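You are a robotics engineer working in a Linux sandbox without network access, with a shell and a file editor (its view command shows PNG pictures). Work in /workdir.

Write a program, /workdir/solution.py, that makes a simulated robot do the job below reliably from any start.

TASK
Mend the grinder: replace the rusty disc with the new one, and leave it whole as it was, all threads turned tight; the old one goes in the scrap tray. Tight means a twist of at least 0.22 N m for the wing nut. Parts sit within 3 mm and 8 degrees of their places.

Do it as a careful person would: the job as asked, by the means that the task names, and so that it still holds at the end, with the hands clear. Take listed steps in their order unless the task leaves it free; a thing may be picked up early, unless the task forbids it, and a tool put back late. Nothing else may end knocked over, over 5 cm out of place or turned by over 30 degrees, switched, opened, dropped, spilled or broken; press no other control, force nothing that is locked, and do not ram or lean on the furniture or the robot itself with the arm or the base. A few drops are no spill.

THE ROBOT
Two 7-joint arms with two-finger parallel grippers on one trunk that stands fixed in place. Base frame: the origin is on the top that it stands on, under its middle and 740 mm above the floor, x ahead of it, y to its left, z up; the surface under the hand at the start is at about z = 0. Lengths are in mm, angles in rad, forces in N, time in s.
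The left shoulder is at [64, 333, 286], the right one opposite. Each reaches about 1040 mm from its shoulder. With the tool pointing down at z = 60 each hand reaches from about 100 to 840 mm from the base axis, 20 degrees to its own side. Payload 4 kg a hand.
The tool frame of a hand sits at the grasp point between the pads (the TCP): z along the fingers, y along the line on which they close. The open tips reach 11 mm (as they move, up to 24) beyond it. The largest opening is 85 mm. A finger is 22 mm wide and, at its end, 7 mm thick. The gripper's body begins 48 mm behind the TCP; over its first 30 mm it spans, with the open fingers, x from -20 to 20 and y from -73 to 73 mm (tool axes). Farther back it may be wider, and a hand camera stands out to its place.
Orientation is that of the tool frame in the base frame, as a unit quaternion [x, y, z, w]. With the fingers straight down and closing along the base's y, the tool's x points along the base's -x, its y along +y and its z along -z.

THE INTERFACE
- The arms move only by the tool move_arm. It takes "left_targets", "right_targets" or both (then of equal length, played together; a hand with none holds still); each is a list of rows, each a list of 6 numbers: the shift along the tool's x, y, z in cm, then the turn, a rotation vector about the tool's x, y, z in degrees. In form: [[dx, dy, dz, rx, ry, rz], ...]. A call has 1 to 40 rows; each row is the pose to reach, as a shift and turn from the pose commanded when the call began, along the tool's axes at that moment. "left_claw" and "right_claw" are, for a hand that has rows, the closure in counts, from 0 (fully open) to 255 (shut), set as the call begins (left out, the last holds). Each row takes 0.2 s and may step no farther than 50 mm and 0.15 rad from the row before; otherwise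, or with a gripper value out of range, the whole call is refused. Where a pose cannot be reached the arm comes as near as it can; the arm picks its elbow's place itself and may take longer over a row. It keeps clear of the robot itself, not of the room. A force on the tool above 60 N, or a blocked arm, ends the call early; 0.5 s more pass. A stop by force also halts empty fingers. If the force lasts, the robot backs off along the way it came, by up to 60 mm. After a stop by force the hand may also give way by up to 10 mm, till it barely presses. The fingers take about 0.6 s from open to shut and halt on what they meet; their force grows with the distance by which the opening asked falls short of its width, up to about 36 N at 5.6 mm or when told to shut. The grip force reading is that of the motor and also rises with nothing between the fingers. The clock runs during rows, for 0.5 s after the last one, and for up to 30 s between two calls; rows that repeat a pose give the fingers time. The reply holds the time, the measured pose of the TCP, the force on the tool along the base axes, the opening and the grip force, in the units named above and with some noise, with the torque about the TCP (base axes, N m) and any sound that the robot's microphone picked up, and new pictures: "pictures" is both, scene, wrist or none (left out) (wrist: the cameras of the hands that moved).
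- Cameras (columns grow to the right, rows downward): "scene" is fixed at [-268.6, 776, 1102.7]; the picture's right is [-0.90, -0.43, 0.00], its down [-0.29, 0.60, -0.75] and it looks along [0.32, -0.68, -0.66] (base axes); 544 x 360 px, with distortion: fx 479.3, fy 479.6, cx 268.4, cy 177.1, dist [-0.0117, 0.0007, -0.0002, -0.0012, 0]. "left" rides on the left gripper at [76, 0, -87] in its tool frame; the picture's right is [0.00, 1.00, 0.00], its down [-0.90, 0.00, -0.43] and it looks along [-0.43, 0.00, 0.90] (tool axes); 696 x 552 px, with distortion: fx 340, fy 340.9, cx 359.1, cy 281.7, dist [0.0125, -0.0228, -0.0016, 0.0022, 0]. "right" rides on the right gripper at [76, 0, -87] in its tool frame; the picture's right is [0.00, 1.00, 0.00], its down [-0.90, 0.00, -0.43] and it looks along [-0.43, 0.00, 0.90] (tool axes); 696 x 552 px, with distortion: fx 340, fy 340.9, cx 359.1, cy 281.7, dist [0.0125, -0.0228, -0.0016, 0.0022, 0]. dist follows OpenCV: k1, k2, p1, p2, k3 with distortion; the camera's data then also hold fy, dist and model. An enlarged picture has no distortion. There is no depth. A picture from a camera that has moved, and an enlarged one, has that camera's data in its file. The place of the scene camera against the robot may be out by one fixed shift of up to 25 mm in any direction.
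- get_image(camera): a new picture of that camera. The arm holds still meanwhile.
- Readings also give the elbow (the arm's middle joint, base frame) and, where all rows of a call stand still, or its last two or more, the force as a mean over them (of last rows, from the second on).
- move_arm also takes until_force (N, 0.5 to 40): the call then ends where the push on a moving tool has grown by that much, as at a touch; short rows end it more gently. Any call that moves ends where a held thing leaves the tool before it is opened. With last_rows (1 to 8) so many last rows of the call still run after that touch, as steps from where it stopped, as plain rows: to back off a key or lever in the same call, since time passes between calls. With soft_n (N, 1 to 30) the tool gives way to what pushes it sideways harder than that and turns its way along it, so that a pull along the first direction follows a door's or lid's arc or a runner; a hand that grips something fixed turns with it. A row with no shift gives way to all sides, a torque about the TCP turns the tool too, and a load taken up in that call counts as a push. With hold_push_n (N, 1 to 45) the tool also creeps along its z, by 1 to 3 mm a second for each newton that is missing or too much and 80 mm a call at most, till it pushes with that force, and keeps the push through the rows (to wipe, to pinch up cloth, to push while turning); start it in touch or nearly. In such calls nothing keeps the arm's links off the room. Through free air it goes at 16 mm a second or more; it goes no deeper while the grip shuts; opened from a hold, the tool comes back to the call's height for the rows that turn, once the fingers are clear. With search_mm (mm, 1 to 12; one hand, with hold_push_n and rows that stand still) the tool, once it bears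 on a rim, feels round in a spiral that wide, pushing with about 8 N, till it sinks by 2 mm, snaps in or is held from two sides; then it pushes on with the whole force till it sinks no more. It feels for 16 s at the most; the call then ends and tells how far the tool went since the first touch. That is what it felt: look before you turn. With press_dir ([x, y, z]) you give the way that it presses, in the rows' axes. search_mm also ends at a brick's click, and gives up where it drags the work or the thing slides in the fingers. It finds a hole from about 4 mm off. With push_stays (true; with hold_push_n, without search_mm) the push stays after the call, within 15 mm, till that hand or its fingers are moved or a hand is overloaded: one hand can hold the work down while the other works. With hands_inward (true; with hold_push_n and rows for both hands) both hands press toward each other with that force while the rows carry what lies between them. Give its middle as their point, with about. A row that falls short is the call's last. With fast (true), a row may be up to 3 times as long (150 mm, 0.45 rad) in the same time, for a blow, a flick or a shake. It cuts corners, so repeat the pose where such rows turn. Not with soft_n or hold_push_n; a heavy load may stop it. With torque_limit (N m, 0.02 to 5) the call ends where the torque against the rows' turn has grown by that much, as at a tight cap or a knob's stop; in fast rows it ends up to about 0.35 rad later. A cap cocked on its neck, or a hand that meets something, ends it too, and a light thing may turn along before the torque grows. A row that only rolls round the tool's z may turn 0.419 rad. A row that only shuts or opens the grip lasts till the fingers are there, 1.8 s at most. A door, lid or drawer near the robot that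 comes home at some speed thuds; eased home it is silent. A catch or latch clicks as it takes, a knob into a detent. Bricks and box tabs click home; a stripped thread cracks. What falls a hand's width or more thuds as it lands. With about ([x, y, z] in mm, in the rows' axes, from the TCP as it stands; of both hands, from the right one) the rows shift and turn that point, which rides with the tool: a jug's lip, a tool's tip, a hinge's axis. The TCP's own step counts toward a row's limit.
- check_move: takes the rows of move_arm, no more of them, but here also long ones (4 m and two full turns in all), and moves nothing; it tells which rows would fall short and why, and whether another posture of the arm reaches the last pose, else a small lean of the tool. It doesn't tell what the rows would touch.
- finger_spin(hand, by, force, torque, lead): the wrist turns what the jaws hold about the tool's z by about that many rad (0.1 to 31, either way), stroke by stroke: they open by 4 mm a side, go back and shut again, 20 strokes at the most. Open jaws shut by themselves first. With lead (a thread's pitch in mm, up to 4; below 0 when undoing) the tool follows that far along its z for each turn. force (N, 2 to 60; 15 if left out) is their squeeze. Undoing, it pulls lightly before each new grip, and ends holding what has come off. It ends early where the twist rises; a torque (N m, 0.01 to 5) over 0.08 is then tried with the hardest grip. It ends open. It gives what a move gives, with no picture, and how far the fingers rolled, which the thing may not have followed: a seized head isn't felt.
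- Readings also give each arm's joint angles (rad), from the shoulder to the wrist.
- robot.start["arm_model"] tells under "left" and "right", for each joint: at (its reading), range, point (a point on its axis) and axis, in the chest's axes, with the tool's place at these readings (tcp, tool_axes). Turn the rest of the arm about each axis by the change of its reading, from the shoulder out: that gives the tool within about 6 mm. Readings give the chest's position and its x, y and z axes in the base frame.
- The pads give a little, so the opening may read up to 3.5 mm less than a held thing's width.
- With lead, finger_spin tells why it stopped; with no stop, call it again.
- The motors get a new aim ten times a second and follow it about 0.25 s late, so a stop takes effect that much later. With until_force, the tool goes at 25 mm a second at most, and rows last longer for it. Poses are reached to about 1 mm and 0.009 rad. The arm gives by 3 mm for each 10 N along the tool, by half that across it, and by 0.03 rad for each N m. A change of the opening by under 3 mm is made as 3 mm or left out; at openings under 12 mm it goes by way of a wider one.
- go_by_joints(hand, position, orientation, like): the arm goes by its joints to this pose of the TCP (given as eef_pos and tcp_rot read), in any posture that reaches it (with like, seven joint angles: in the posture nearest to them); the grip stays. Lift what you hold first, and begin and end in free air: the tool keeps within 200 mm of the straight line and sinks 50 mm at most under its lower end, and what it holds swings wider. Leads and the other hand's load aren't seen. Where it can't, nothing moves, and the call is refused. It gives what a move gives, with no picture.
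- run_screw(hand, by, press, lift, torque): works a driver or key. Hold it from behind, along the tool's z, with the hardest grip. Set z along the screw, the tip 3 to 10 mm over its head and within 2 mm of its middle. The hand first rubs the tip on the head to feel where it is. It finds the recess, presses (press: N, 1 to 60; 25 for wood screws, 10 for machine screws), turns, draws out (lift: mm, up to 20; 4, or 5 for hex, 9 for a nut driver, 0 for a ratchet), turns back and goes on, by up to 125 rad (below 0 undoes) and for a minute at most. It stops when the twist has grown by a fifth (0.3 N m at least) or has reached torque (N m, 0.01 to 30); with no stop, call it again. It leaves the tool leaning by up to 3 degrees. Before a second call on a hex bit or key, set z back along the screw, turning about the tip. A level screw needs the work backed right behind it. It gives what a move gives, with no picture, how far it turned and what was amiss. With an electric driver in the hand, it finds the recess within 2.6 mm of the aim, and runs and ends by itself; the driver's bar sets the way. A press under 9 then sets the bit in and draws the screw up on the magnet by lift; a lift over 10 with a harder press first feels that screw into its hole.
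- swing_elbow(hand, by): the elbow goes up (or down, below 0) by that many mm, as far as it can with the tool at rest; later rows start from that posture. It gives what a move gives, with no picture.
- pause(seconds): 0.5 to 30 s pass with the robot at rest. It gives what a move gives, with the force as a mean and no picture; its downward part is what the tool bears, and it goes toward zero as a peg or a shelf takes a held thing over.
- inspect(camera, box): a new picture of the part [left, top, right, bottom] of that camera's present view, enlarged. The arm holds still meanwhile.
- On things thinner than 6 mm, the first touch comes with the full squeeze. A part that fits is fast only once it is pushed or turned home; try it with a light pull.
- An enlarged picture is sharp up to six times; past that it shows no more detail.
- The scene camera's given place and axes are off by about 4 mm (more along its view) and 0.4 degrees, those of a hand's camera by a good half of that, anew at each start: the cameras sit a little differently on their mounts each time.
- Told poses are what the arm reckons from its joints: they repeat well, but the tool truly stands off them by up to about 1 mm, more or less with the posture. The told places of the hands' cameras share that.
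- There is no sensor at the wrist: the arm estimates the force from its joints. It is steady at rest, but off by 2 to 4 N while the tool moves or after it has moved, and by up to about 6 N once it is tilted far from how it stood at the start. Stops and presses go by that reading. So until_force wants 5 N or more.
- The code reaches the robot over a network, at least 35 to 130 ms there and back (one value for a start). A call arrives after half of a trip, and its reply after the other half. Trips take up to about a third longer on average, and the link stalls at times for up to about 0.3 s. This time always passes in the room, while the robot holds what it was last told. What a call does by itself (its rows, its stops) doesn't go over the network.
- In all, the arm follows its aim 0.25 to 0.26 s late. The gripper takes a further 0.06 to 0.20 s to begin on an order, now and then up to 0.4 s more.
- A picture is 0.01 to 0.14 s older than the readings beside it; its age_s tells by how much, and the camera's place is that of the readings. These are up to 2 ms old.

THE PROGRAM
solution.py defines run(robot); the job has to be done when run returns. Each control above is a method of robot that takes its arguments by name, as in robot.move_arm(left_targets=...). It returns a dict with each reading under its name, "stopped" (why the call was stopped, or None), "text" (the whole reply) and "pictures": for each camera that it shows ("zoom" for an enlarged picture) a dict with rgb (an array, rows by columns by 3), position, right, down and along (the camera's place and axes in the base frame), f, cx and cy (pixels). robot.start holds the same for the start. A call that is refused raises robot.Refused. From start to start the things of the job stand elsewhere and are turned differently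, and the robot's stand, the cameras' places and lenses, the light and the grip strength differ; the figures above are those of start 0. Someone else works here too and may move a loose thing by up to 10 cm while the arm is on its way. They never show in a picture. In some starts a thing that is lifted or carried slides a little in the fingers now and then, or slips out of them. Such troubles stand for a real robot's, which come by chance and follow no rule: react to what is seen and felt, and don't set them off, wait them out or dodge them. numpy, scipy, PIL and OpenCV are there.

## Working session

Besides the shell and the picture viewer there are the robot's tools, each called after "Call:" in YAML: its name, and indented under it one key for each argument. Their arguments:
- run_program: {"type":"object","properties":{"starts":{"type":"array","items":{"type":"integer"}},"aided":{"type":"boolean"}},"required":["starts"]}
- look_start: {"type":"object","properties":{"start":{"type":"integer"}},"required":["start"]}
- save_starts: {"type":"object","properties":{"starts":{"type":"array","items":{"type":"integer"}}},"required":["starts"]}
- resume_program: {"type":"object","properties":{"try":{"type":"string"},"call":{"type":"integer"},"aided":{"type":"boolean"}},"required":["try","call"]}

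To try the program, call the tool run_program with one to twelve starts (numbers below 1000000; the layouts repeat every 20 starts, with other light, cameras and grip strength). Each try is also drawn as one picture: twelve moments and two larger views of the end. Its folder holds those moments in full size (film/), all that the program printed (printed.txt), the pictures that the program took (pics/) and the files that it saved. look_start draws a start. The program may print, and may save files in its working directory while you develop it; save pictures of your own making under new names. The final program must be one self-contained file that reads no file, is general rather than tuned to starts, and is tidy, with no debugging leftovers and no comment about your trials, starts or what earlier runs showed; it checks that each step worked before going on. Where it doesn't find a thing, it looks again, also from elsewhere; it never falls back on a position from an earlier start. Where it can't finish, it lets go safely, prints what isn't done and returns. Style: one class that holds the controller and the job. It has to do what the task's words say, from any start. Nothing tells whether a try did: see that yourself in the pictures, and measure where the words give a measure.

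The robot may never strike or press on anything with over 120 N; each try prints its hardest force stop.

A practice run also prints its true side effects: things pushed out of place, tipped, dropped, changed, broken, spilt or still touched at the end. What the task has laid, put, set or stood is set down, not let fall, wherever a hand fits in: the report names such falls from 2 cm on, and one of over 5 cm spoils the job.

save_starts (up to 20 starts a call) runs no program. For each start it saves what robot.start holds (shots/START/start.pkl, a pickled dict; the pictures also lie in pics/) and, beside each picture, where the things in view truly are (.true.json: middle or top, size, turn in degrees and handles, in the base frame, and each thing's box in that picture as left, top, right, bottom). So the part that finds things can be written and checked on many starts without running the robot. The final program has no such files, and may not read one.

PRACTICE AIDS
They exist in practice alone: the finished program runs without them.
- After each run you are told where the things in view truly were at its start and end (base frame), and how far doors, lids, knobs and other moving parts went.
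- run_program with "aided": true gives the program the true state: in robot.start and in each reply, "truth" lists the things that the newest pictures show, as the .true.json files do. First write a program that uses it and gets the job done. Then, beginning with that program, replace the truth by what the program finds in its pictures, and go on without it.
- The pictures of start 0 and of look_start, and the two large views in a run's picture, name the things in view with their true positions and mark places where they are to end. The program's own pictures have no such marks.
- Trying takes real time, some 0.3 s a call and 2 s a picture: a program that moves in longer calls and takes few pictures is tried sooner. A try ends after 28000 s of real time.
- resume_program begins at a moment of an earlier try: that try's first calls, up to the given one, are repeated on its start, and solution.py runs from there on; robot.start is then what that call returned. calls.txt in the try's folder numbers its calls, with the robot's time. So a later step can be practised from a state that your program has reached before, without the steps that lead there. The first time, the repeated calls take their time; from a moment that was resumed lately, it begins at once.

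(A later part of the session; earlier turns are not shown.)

View /workdir/dev/scenes0.png

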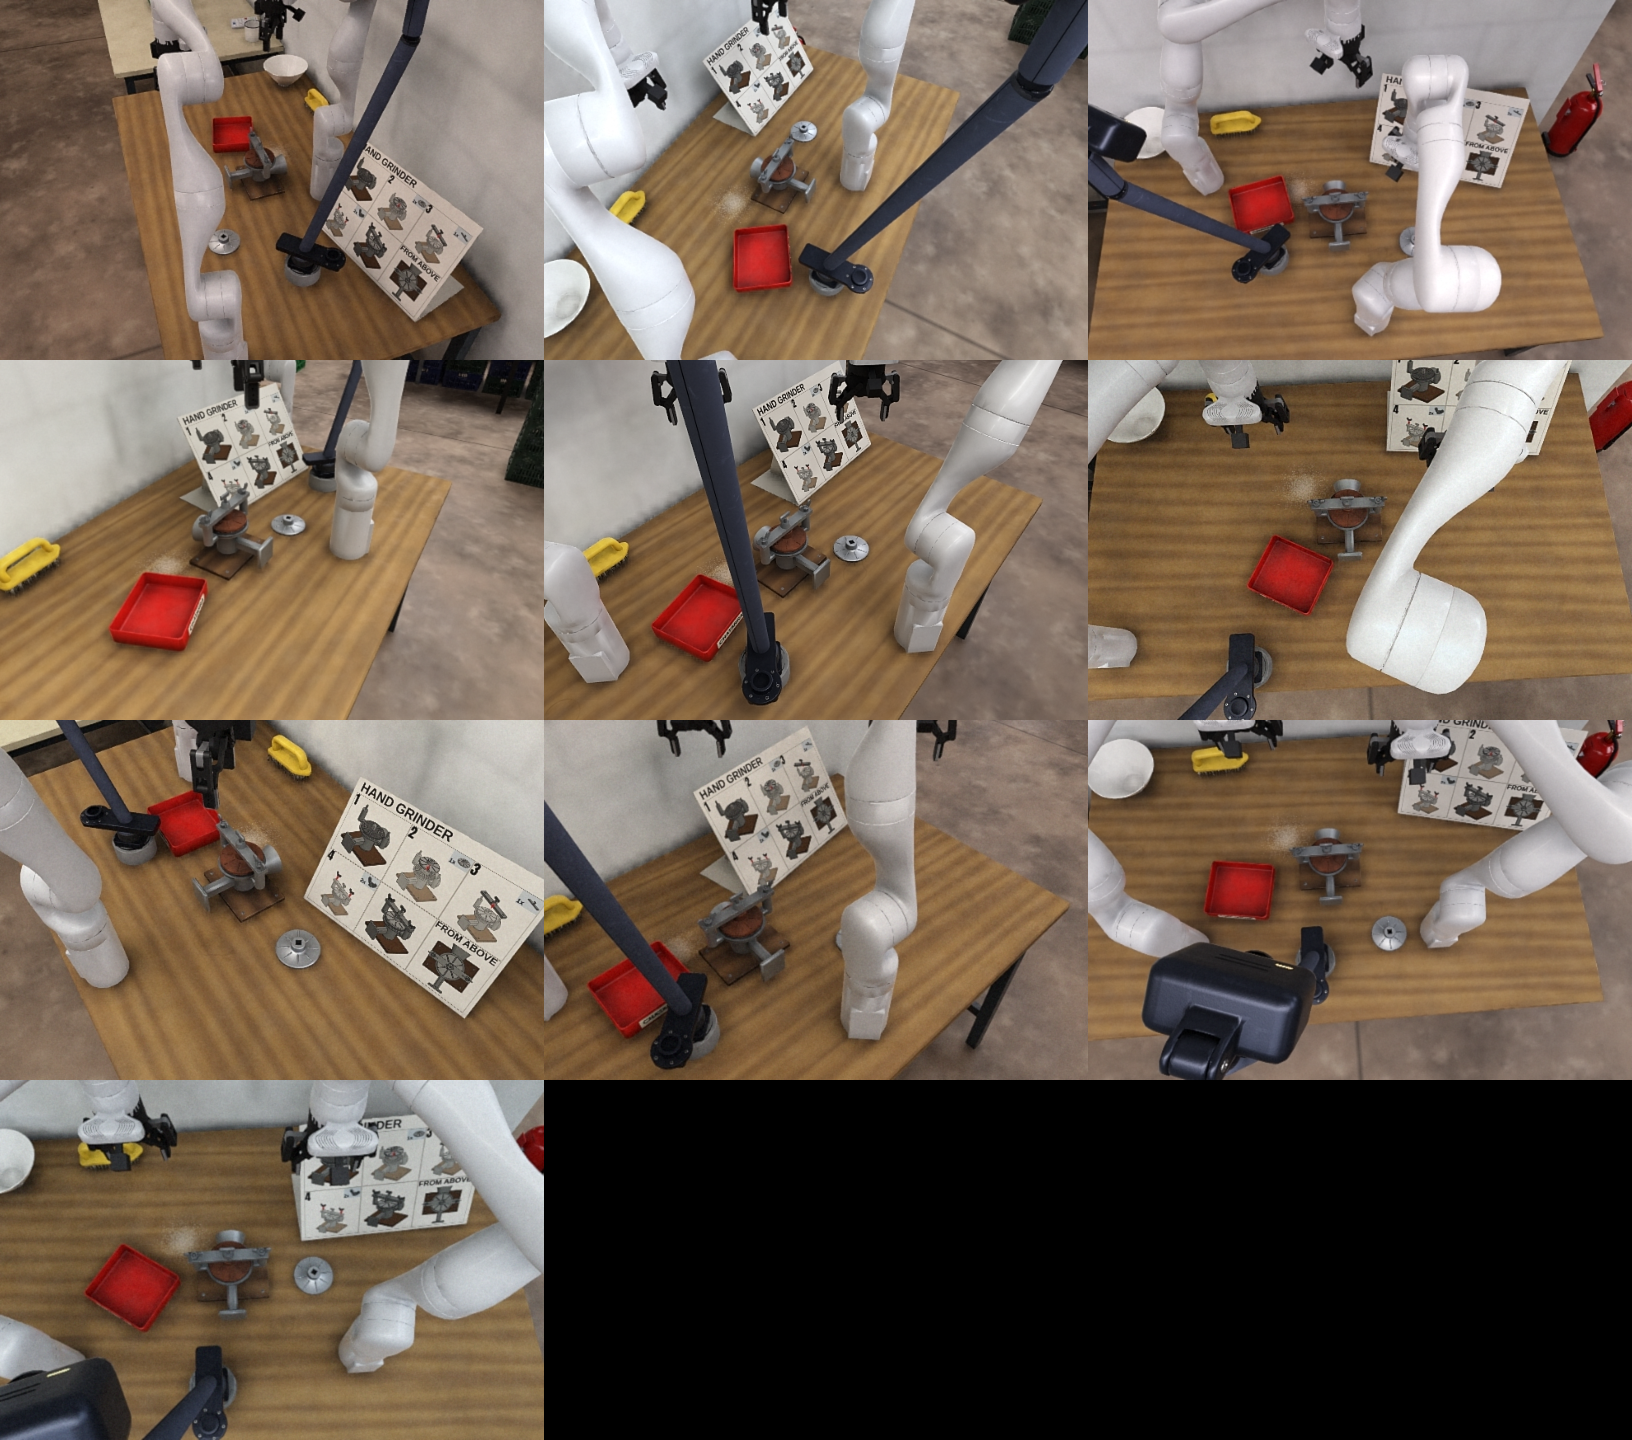

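View /workdir/dev/scenes1.png

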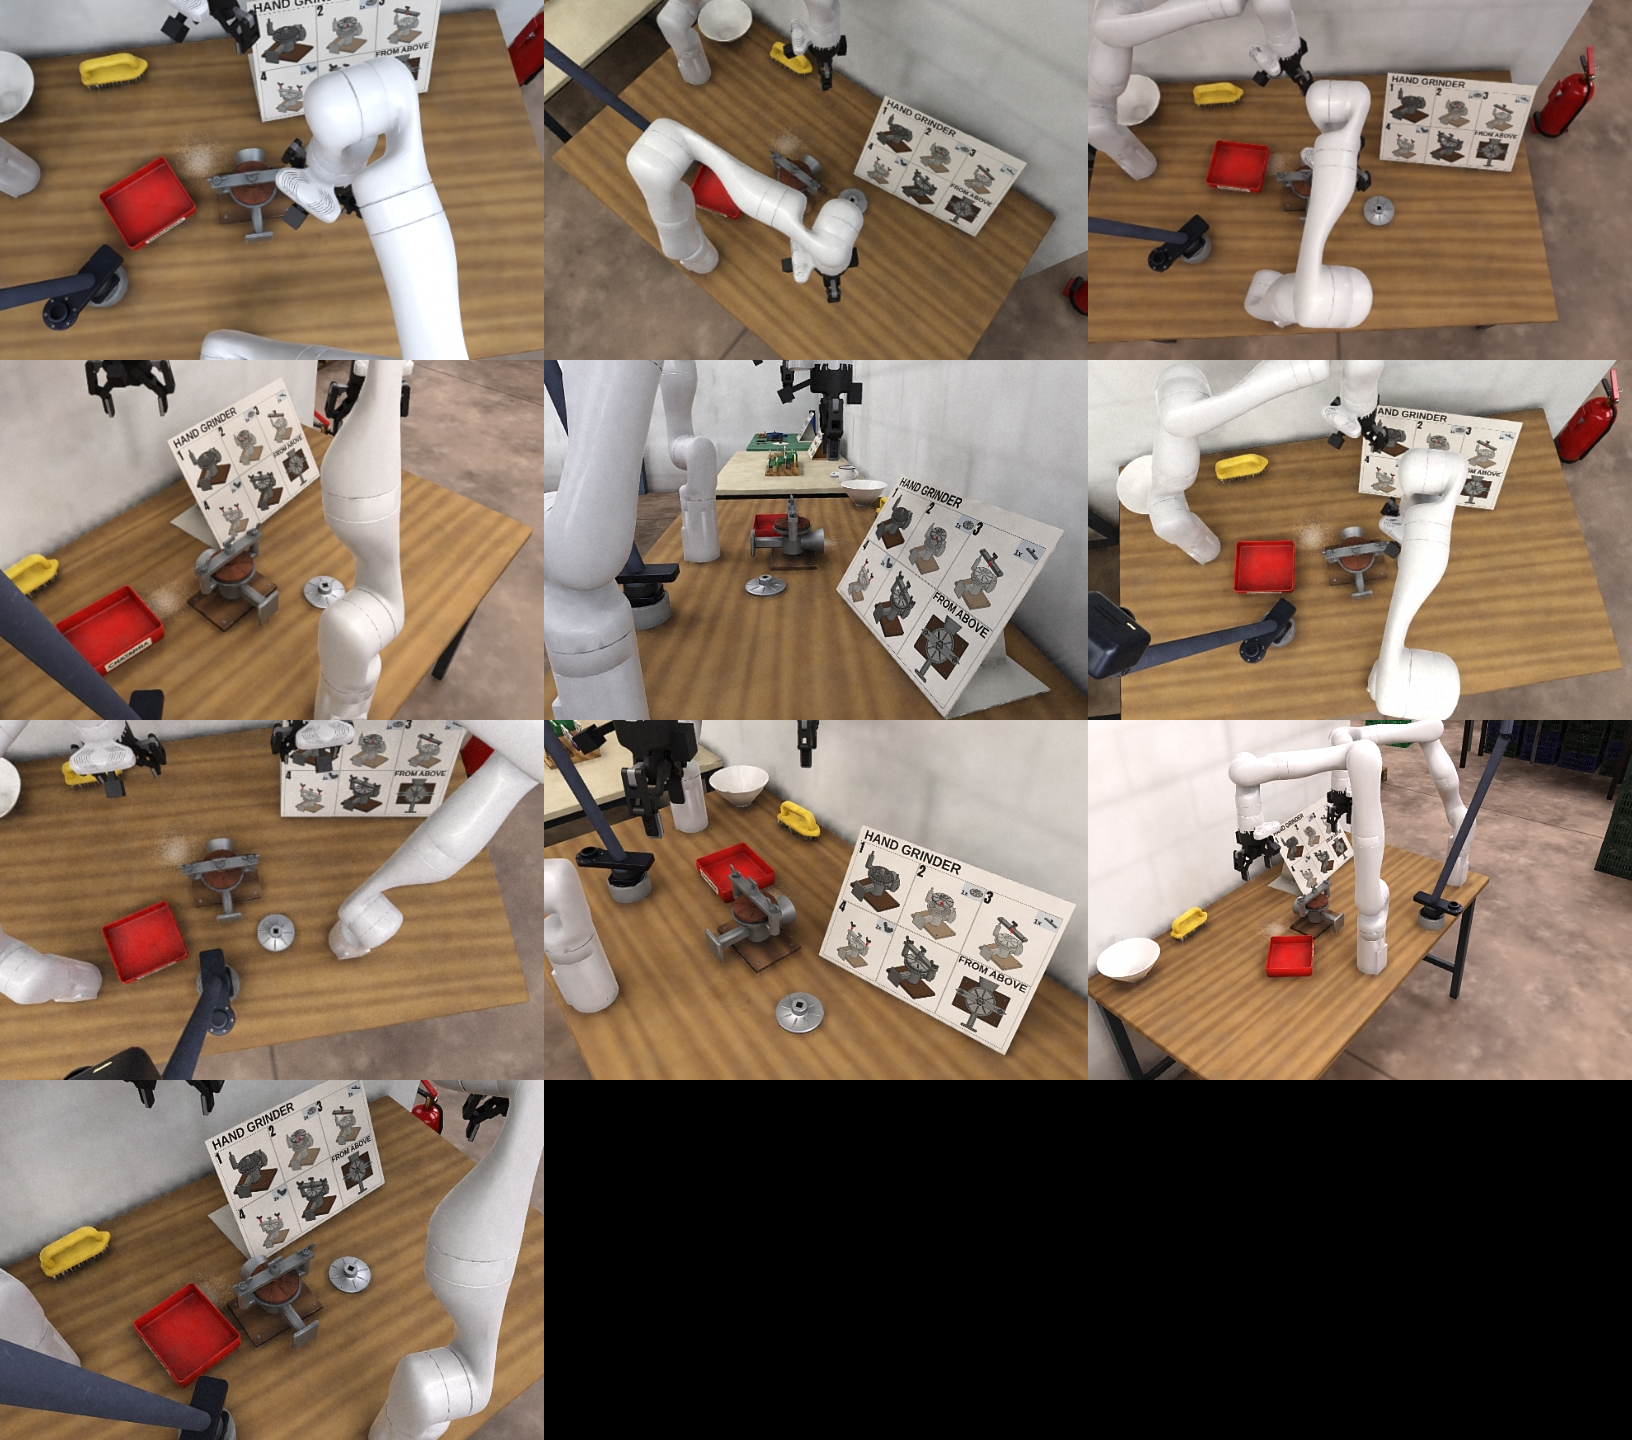

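```bash
cd /workdir; python3 -c "
from PIL import Image, ImageDraw
for part in range(2):
    im=Image.new('RGB',(464*4,260*5))
    for i in range(10):
        s=part*10+i
        for j,c in enumerate(['right','left']):
            a=Image.open(f'shots/{s}/pics/000_{c}.png').crop((0,0,696,390)).resize((464,260),Image.LANCZOS)
            ImageDraw.Draw(a).text((5,5),f'{s} {c}',fill=(255,255,0))
            im.paste(a,(((i%2)*2+j)*464,(i//2)*260))
    im.save(f'dev/wrists{part}.png')
"
```

```text
(no output)
```

View /workdir/dev/wrists0.png

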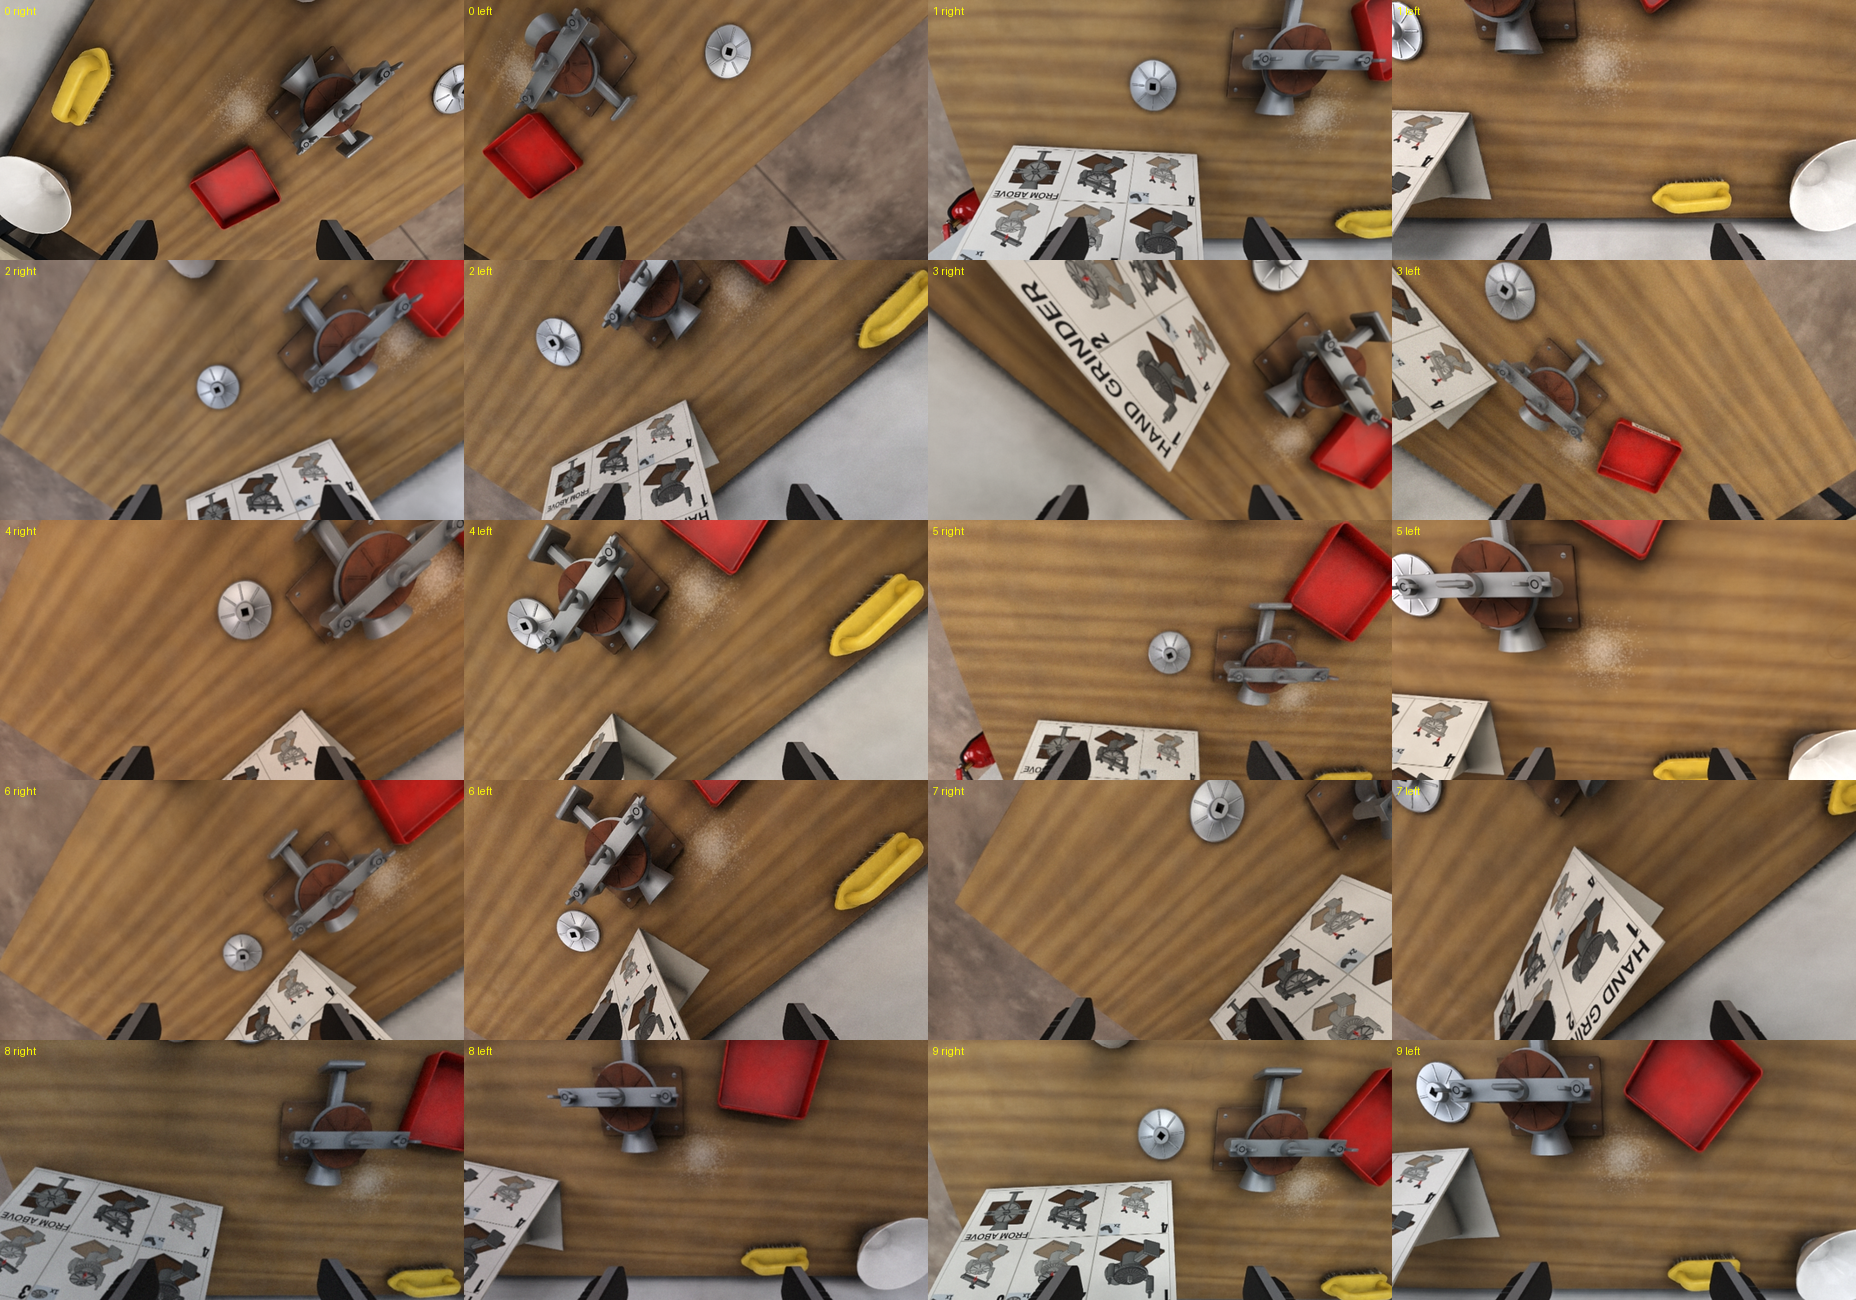

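View /workdir/dev/wrists1.png

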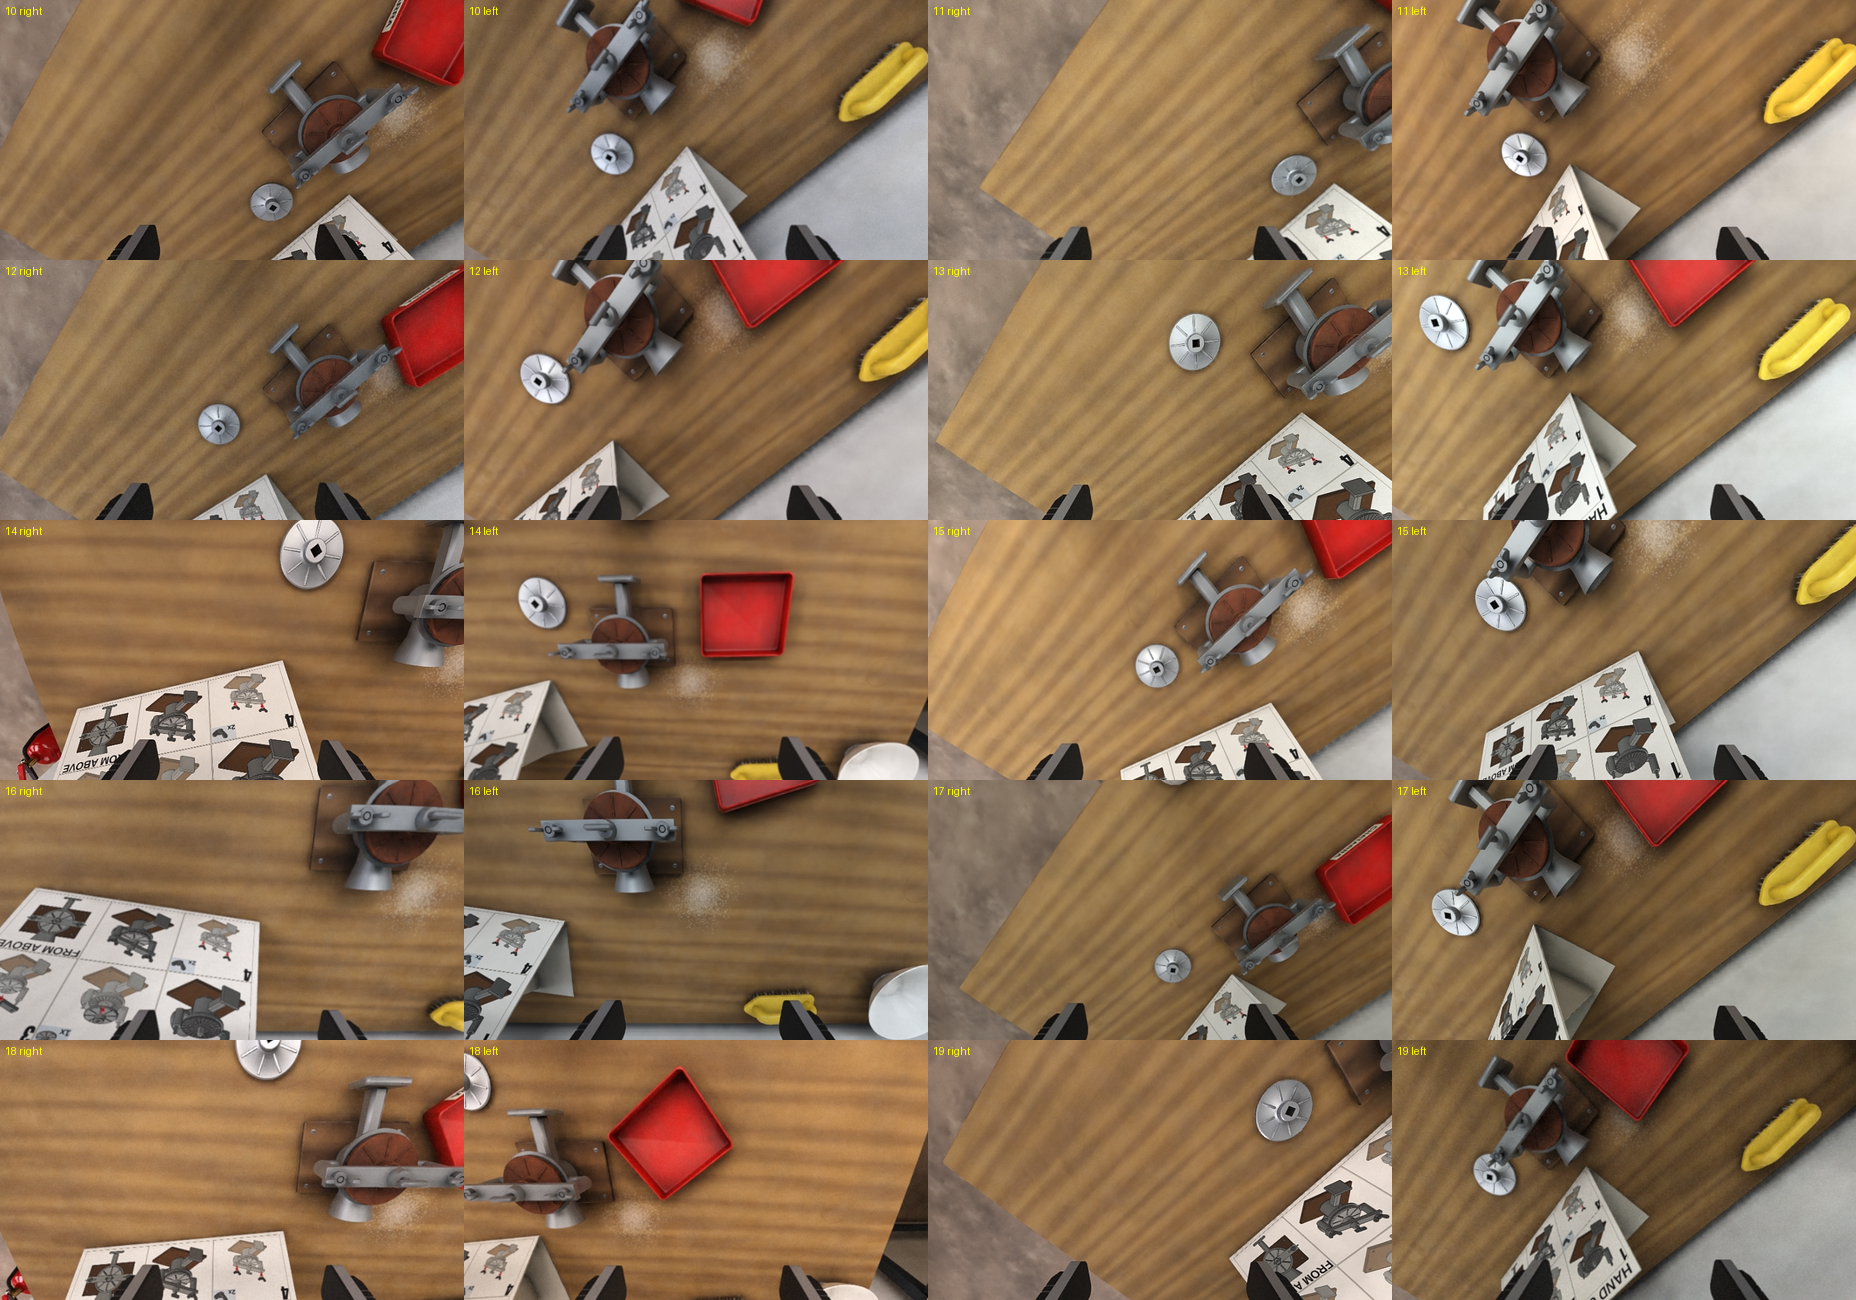

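```bash
cd /workdir; cat > dev/base.py <<'EOF'
import pickle, time
import numpy as np
import cv2
from scipy.spatial.transform import Rotation as Rot

DOWN = np.diag([-1.0, 1.0, -1.0])
def rz(d):
    return Rot.from_euler('z', d, degrees=True).as_matrix()
def down(yaw, pitch=0.0):
    return rz(yaw) @ DOWN @ Rot.from_euler('y', pitch, degrees=True).as_matrix()

class Dev:
    def __init__(s, robot):
        s.r = robot; s.last = robot.start; s.n = 0; s.log=[]
    def pose(s, h):
        return np.array(s.last[h+'_eef_pos'], float), Rot.from_quat(s.last[h+'_tcp_rot']).as_matrix()
    def note(s, tag, r, h):
        s.last = r
        p, R = s.pose(h)
        yaw = np.degrees(np.arctan2(-R[1,0], -R[0,0]))
        print(f"[{tag}] t={r['clock']} p={np.round(p,1).tolist()} yaw={yaw:.1f} z={np.round(R[:,2],3).tolist()} F={r[h+'_wrist_force']} T={r[h+'_torque']} open={r[h+'_opening']} gf={r[h+'_finger_force']} j7={r[h+'_joint angles'][6]} stop={r['stopped']}")
        extra=[l for l in r['text'].split('\n') if not l.startswith(('left_','right_','clock','chest'))]
        if extra: print('     ', extra)
        return r
    def rows(s, h, p, R, step=45., ang=0.14):
        p0, R0 = s.pose(h)
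        d = R0.T @ (np.array(p, float) - p0); w = Rot.from_matrix(R0.T @ R).as_rotvec()
        n = int(max(1, np.ceil(np.linalg.norm(d)/step), np.ceil(np.linalg.norm(w)/ang)))
        return [[*(d*k/n/10), *np.degrees(w*k/n)] for k in range(1, n+1)]
    def go(s, h, p, R, claw=None, step=45., tag='go', **kw):
        rows = s.rows(h, p, R, step)
        a = {h+'_targets': [list(map(float, x)) for x in rows]}
        if claw is not None: a[h+'_claw'] = int(claw)
        return s.note(tag, s.r.move_arm(**a, **kw), h)
    def claw(s, h, c, tag='claw'):
        return s.note(tag, s.r.move_arm(**{h+'_targets': [[0]*6], h+'_claw': int(c)}), h)
    def save(s, name, r):
        for c, p in r['pictures'].items():
            cv2.imwrite(f'{name}_{c}.png', np.ascontiguousarray(p['rgb'][..., ::-1]))
        pickle.dump(r, open(f'{name}.pkl', 'wb'))
    def snap(s, h, name):
        r = s.r.get_image(camera=h); s.save(name, r); return r
    def zoom(s, h, name, P, half):
        pic = s.lastpic
        d = np.array(P) - pic['position']
        u = pic['cx'] + pic['f'] * d @ pic['right'] / (d @ pic['along'])
        v = pic['cy'] + pic['f'] * d @ pic['down'] / (d @ pic['along'])
        b = [int(max(0,u-half)), int(max(0,v-half*0.79)), int(min(696,u+half)), int(min(552,v+half*0.79))]
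        r = s.r.inspect(camera=h, box=b); s.save(name, r); return r
    def look(s, h, P, R, dist, name, up=0.0):
        """camera axis through P at that distance"""
        along = R @ np.array([-0.43, 0, 0.903]); dn = R @ np.array([-0.903, 0, -0.43])
        cam = np.array(P) - along*dist + dn*up
        s.go(h, cam - R @ np.array([76., 0, -87]), R)
        r = s.snap(h, name); s.lastpic = r['pictures'][h]
        return r
EOF
cat dev/base.py > solution.py; cat >> solution.py <<'EOF'

def run(robot):
    d = Dev(robot)
    print(robot.start.get('truth'))
    h='right'
    G=np.array([260.,-200,140])
    d.go('left',[400,200,400],down(0))
    r=d.look(h,G,down(0,0),220,'a',up=60)
    print({k:v for k,v in r.items() if k!='pictures'})
    z=d.zoom(h,'a_z',G,170)
    print({k:(v if k!='rgb' else v.shape) for k,v in z['pictures']['zoom'].items()})
    d.zoom(h,'a_z1',G+[0,72,10],55)
    d.zoom(h,'a_z2',G+[0,-72,10],55)
    d.zoom(h,'a_z3',G+[0,0,10],70)
    d.look(h,G,down(0,25),260,'b',up=0)
    d.zoom(h,'b_z',G,150)
    d.look(h,G,down(0,-25),260,'c',up=0)
    d.zoom(h,'c_z',G,150)
    d.look(h,G,down(60,-25),260,'d',up=0)
    d.zoom(h,'d_z',G,150)
    d.look(h,[299,-436,20],down(0,0),230,'e',up=40)
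    d.zoom(h,'e_z',[299,-436,20],100)
    d.go(h,[330,-480,330],down(0,-20))
    d.snap(h,'f')
    r=robot.inspect(camera=h,box=[100,60,500,380]); d.save('f_z',r)
    r=robot.inspect(camera='scene',box=[150,10,280,140]); d.save('s_z',r)
    print({k:(v if k!='rgb' else v.shape) for k,v in r['pictures']['zoom'].items()})
EOF
```

```text
(no output)
```

Call:
run_program:
  starts: [1]
  aided: true

```text
start 1: the program ran to its end; ended at 15 s after 23 calls; force stops 0; side effects: none; picture: runs/002_start1/film.png
truly, at the start (base frame, mm): new disc middle [299.0, -436.0, 14.0], turned -5.0 degrees; pressure bridge middle [260.0, -200.0, 153.0], turned -90.0 degrees; wing nut middle [260.0, -128.0, 152.0], turned -90.0 degrees; wing nut middle [260.0, -272.0, 152.0], turned -90.0 degrees; rusty disc middle [260.0, -200.0, 114.0], turned -90.0 degrees; scrap tray top [181.0, 36.0, 4.0], turned -57.0 degrees; scrubbing brush middle [610.0, 103.0, 42.0], turned -84.0 degrees; leaflet middle [527.0, -554.0, 133.0], turned -93.0 degrees
truly, at the end (base frame, mm): new disc middle [299.0, -436.0, 14.0], turned -5.0 degrees; pressure bridge middle [260.0, -200.0, 153.0], turned -90.0 degrees; wing nut middle [260.0, -128.0, 152.0], turned -90.0 degrees; wing nut middle [260.0, -272.0, 152.0], turned -90.0 degrees; rusty disc middle [260.0, -200.0, 114.0], turned -90.0 degrees; scrap tray top [181.0, 36.0, 4.0], turned -57.0 degrees; scrap tray middle [181.0, 36.0, 20.0], turned -57.0 degrees; scrubbing brush middle [610.0, 103.0, 42.0], turned -84.0 degrees; noodle bowl middle [570.0, 370.0, 43.0], turned -90.0 degrees
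': [181.0, 36.0, 20.0], 'size': [170.0, 150.0, 40.0], 'yaw': -57.0, 'tilt': 0, 'foot_top_z': [0.0, 40.0]}, {'name': 'scrubbing brush', 'centre': [610.0, 103.0, 42.0], 'size': [163.0, 63.0, 84.0], 'yaw': -84.0, 'tilt': 0, 'foot_top_z': [0.0, 84.0], 'handles': [[609.0, 113.0, 75.0]]}, {'name': 'noodle bowl', 'centre': [570.0, 370.0, 43.0], 'size': [190.0, 187.0, 85.0], 'yaw': -90.0, 'tilt': 0, 'foot_top_z': [0.0, 85.0]}]}
{'position': array([ 219.6, -201. ,  365. ]), 'right': array([-1.2e-03,  1.0e+00,  4.0e-04]), 'down': array([9.028e-01, 9.000e-04, 4.299e-01]), 'along': array([ 4.299e-01,  9.000e-04, -9.028e-01]), 'f': 695.0, 'cx': 347.8, 'cy': 464.4, 'age_s': 0.047, 'rgb': (549, 696, 3)}
[go] t=8.1 p=[290.1, -200.1, 289.6] yaw=0.2 z=[-0.42, -0.001, -0.908] F=[0.0, -0.7, -1.5] T=[-0.01, -0.13, 0.01] open=85.1 gf=0.1 j7=-2.763 stop=None
      ["right joints allow a turn about the tool's z of: [0.698, -6.283]"]
[go] t=10.6 p=[165.0, -199.2, 258.4] yaw=-0.2 z=[0.422, 0.003, -0.907] F=[-1.1, 1.1, 1.2] T=[0.02, -0.16, 0.08] open=85.1 gf=0.1 j7=-2.702 stop=None
      ["right joints allow a turn about the tool's z of: [0.349, -0.698]"]
[go] t=12.2 p=[176.7, -220.7, 259.5] yaw=15.2 z=[0.405, 0.111, -0.908] F=[-0.5, 0.0, -0.1] T=[-0.12, -0.1, 0.15] open=85.1 gf=0.1 j7=-2.433 stop=None
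      ["right hand out of reach, approached as far as the arm can: row 3 (row 3: the arm would meet the robot's body; short by 11.0 mm and 0.122 rad)", "right joints allow a turn about the tool's z of: [0.524, 0.0]"]
[go] t=13.4 p=[177.2, -221.6, 258.5] yaw=15.2 z=[0.405, 0.111, -0.908] F=[-0.3, -0.2, 0.4] T=[-0.07, 0.01, 0.15] open=85.1 gf=0.1 j7=-2.429 stop=None
      ["right hand out of reach, approached as far as the arm can: row 1 (row 1: the arm would meet the robot's body; short by 38.0 mm and 0.07 rad)", "right joints allow a turn about the tool's z of: [0.524, 0.0]"]
[go] t=14.5 p=[177.2, -221.6, 258.6] yaw=15.1 z=[0.406, 0.113, -0.907] F=[-0.4, 0.0, 0.3] T=[-0.08, -0.02, 0.15] open=85.1 gf=0.1 j7=-2.429 stop=None
      ["right hand out of reach, approached as far as the arm can: row 1 (row 1: the arm would meet the robot's body; short by 44.0 mm and 0.035 rad)", "right joints allow a turn about the tool's z of: [0.524, 0.0]"]
{'position': array([-91.7, 272.4, 933.6]), 'right': array([-0.894 , -0.4481,  0.    ]), 'down': array([-0.3687,  0.7356, -0.5683]), 'along': array([ 0.2546, -0.508 , -0.8229]), 'f': 934.0, 'cx': 418.8, 'cy': 460.3, 'age_s': 0.082, 'rgb': (358, 544, 3)}
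```

```bash
cd /workdir; ls runs/002_start1 runs/002_start1/*/; cat runs/002_start1/calls.txt; cut -c1-420 runs/002_start1/printed.txt | head -12; python3 -c "
import pickle
r=pickle.load(open('runs/002_start1/a.pkl','rb'))
print(r.keys()); print(r['text'][:1500])"
```

```text
runs/002_start1:
a.pkl
a_right.png
a_z.pkl
a_z1.pkl
a_z1_zoom.png
a_z2.pkl
a_z2_zoom.png
a_z3.pkl
a_z3_zoom.png
a_z_zoom.png
b.pkl
b_right.png
b_z.pkl
b_z_zoom.png
c.pkl
c_right.png
c_z.pkl
c_z_zoom.png
calls.txt
d.pkl
d_right.png
d_z.pkl
d_z_zoom.png
e.pkl
e_right.png
e_z.pkl
e_z_zoom.png
f.pkl
f_right.png
f_z.pkl
f_z_zoom.png
film
film.png
pics
printed.txt
s_z.pkl
s_z_zoom.png
solution.py

runs/002_start1/film/:
00_0s.png
01_0s.png
02_6s.png
03_6s.png
04_6s.png
05_6s.png
06_11s.png
07_11s.png
08_11s.png
09_11s.png
10_15s.png
11_15s.png

runs/002_start1/pics/:
000_left.json
000_left.png
000_right.json
000_right.png
000_scene.json
000_scene.png
004_right.json
004_right.png
005_zoom.json
005_zoom.png
006_zoom.json
006_zoom.png
007_zoom.json
007_zoom.png
008_zoom.json
008_zoom.png
010_right.json
010_right.png
011_zoom.json
011_zoom.png
014_right.json
014_right.png
015_zoom.json
015_zoom.png
017_right.json
017_right.png
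018_zoom.json
018_zoom.png
020_right.json
020_right.png
021_zoom.json
021_zoom.png
023_right.json
023_right.png
024_zoom.json
024_zoom.png
025_zoom.json
025_zoom.png
1 2.6 s move_arm
2 5.6 s move_arm
3 5.7 s get_image
4 5.9 s inspect
5 6.1 s inspect
6 6.3 s inspect
7 6.5 s inspect
8 8.1 s move_arm
9 8.2 s get_image
10 8.4 s inspect
11 10.6 s move_arm
12 10.8 s get_image
13 10.9 s inspect
14 12.2 s move_arm
15 12.3 s get_image
16 12.5 s inspect
17 13.4 s move_arm
18 13.5 s get_image
19 13.7 s inspect
20 14.5 s move_arm
21 14.7 s get_image
22 14.8 s inspect
23 15.0 s inspect
[{'name': 'new disc', 'centre': [299.0, -436.0, 14.0], 'size': [95.0, 95.0, 28.0], 'yaw': -5.0, 'tilt': 0, 'foot_top_z': [0.0, 28.0]}, {'name': 'pressure bridge', 'centre': [260.0, -200.0, 153.0], 'size': [172.0, 24.0, 46.0], 'yaw': -90.0, 'tilt': 0, 'foot_top_z': [130.0, 176.0]}, {'name': 'wing nut', 'centre': [260.0, -128.0, 152.0], 'size': [42.0, 17.0, 22.0], 'yaw': -90.0, 'tilt': 0, 'foot_top_z': [141.0, 163.0]},
[go] t=2.6 p=[401.0, 199.7, 400.1] yaw=-0.1 z=[-0.0, -0.002, -1.0] F=[0.0, -0.9, -0.8] T=[0.1, -0.15, 0.17] open=85.1 gf=0.0 j7=2.801 stop=None
      ["left joints allow a turn about the tool's z of: [0.175, -5.934]"]
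[go] t=5.6 p=[295.7, -200.3, 277.1] yaw=-0.0 z=[0.0, -0.002, -1.0] F=[-0.6, 0.4, -1.2] T=[-0.07, -0.09, 0.03] open=85.1 gf=0.0 j7=-2.986 stop=None
      ["right joints allow a turn about the tool's z of: [0.873, -6.283]"]
{'stopped': None, 'text': 'taken', 'taken': '', 'truth': [{'name': 'new disc', 'centre': [299.0, -436.0, 14.0], 'size': [95.0, 95.0, 28.0], 'yaw': -5.0, 'tilt': 0, 'foot_top_z': [0.0, 28.0]}, {'name': 'pressure bridge', 'centre': [260.0, -200.0, 153.0], 'size': [172.0, 24.0, 46.0], 'yaw': -90.0, 'tilt': 0, 'foot_top_z': [130.0, 176.0]}, {'name': 'wing nut', 'centre': [260.0, -128.0, 152.0], 'size': [42.0, 17.0, 22.0]
{'position': array([ 219.6, -201. ,  365. ]), 'right': array([-1.2e-03,  1.0e+00,  4.0e-04]), 'down': array([9.028e-01, 9.000e-04, 4.299e-01]), 'along': array([ 4.299e-01,  9.000e-04, -9.028e-01]), 'f': 695.0, 'cx': 347.8, 'cy': 464.4, 'age_s': 0.047, 'rgb': (549, 696, 3)}
[go] t=8.1 p=[290.1, -200.1, 289.6] yaw=0.2 z=[-0.42, -0.001, -0.908] F=[0.0, -0.7, -1.5] T=[-0.01, -0.13, 0.01] open=85.1 gf=0.1 j7=-2.763 stop=None
      ["right joints allow a turn about the tool's z of: [0.698, -6.283]"]
[go] t=10.6 p=[165.0, -199.2, 258.4] yaw=-0.2 z=[0.422, 0.003, -0.907] F=[-1.1, 1.1, 1.2] T=[0.02, -0.16, 0.08] open=85.1 gf=0.1 j7=-2.702 stop=None
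      ["right joints allow a turn about the tool's z of: [0.349, -0.698]"]
[go] t=12.2 p=[176.7, -220.7, 259.5] yaw=15.2 z=[0.405, 0.111, -0.908] F=[-0.5, 0.0, -0.1] T=[-0.12, -0.1, 0.15] open=85.1 gf=0.1 j7=-2.433 stop=None
dict_keys(['stopped', 'text', 'taken', 'truth', 'pictures'])
taken
```

```bash
cd /workdir; cat > dev/tile.py <<'EOF'
import sys
from PIL import Image, ImageDraw
out=sys.argv[1]; cols=int(sys.argv[2]); W=int(sys.argv[3]); fs=sys.argv[4:]
H=int(W*552/696)
im=Image.new('RGB',(W*cols,H*((len(fs)+cols-1)//cols)))
for i,f in enumerate(fs):
    a=Image.open(f).convert('RGB'); k=min(W/a.width,H/a.height)
    a=a.resize((int(a.width*k),int(a.height*k)),Image.LANCZOS)
    ImageDraw.Draw(a).text((5,5),'/'.join(f.split('/')[-2:]),fill=(255,255,0))
    im.paste(a,((i%cols)*W,(i//cols)*H))
im.save(out)
EOF
cd runs/002_start1; python3 ../../dev/tile.py ../../dev/t.png 3 640 a_right.png a_z_zoom.png a_z1_zoom.png a_z3_zoom.png b_z_zoom.png c_z_zoom.png d_z_zoom.png e_z_zoom.png s_z_zoom.png
```

```text
(no output)
```

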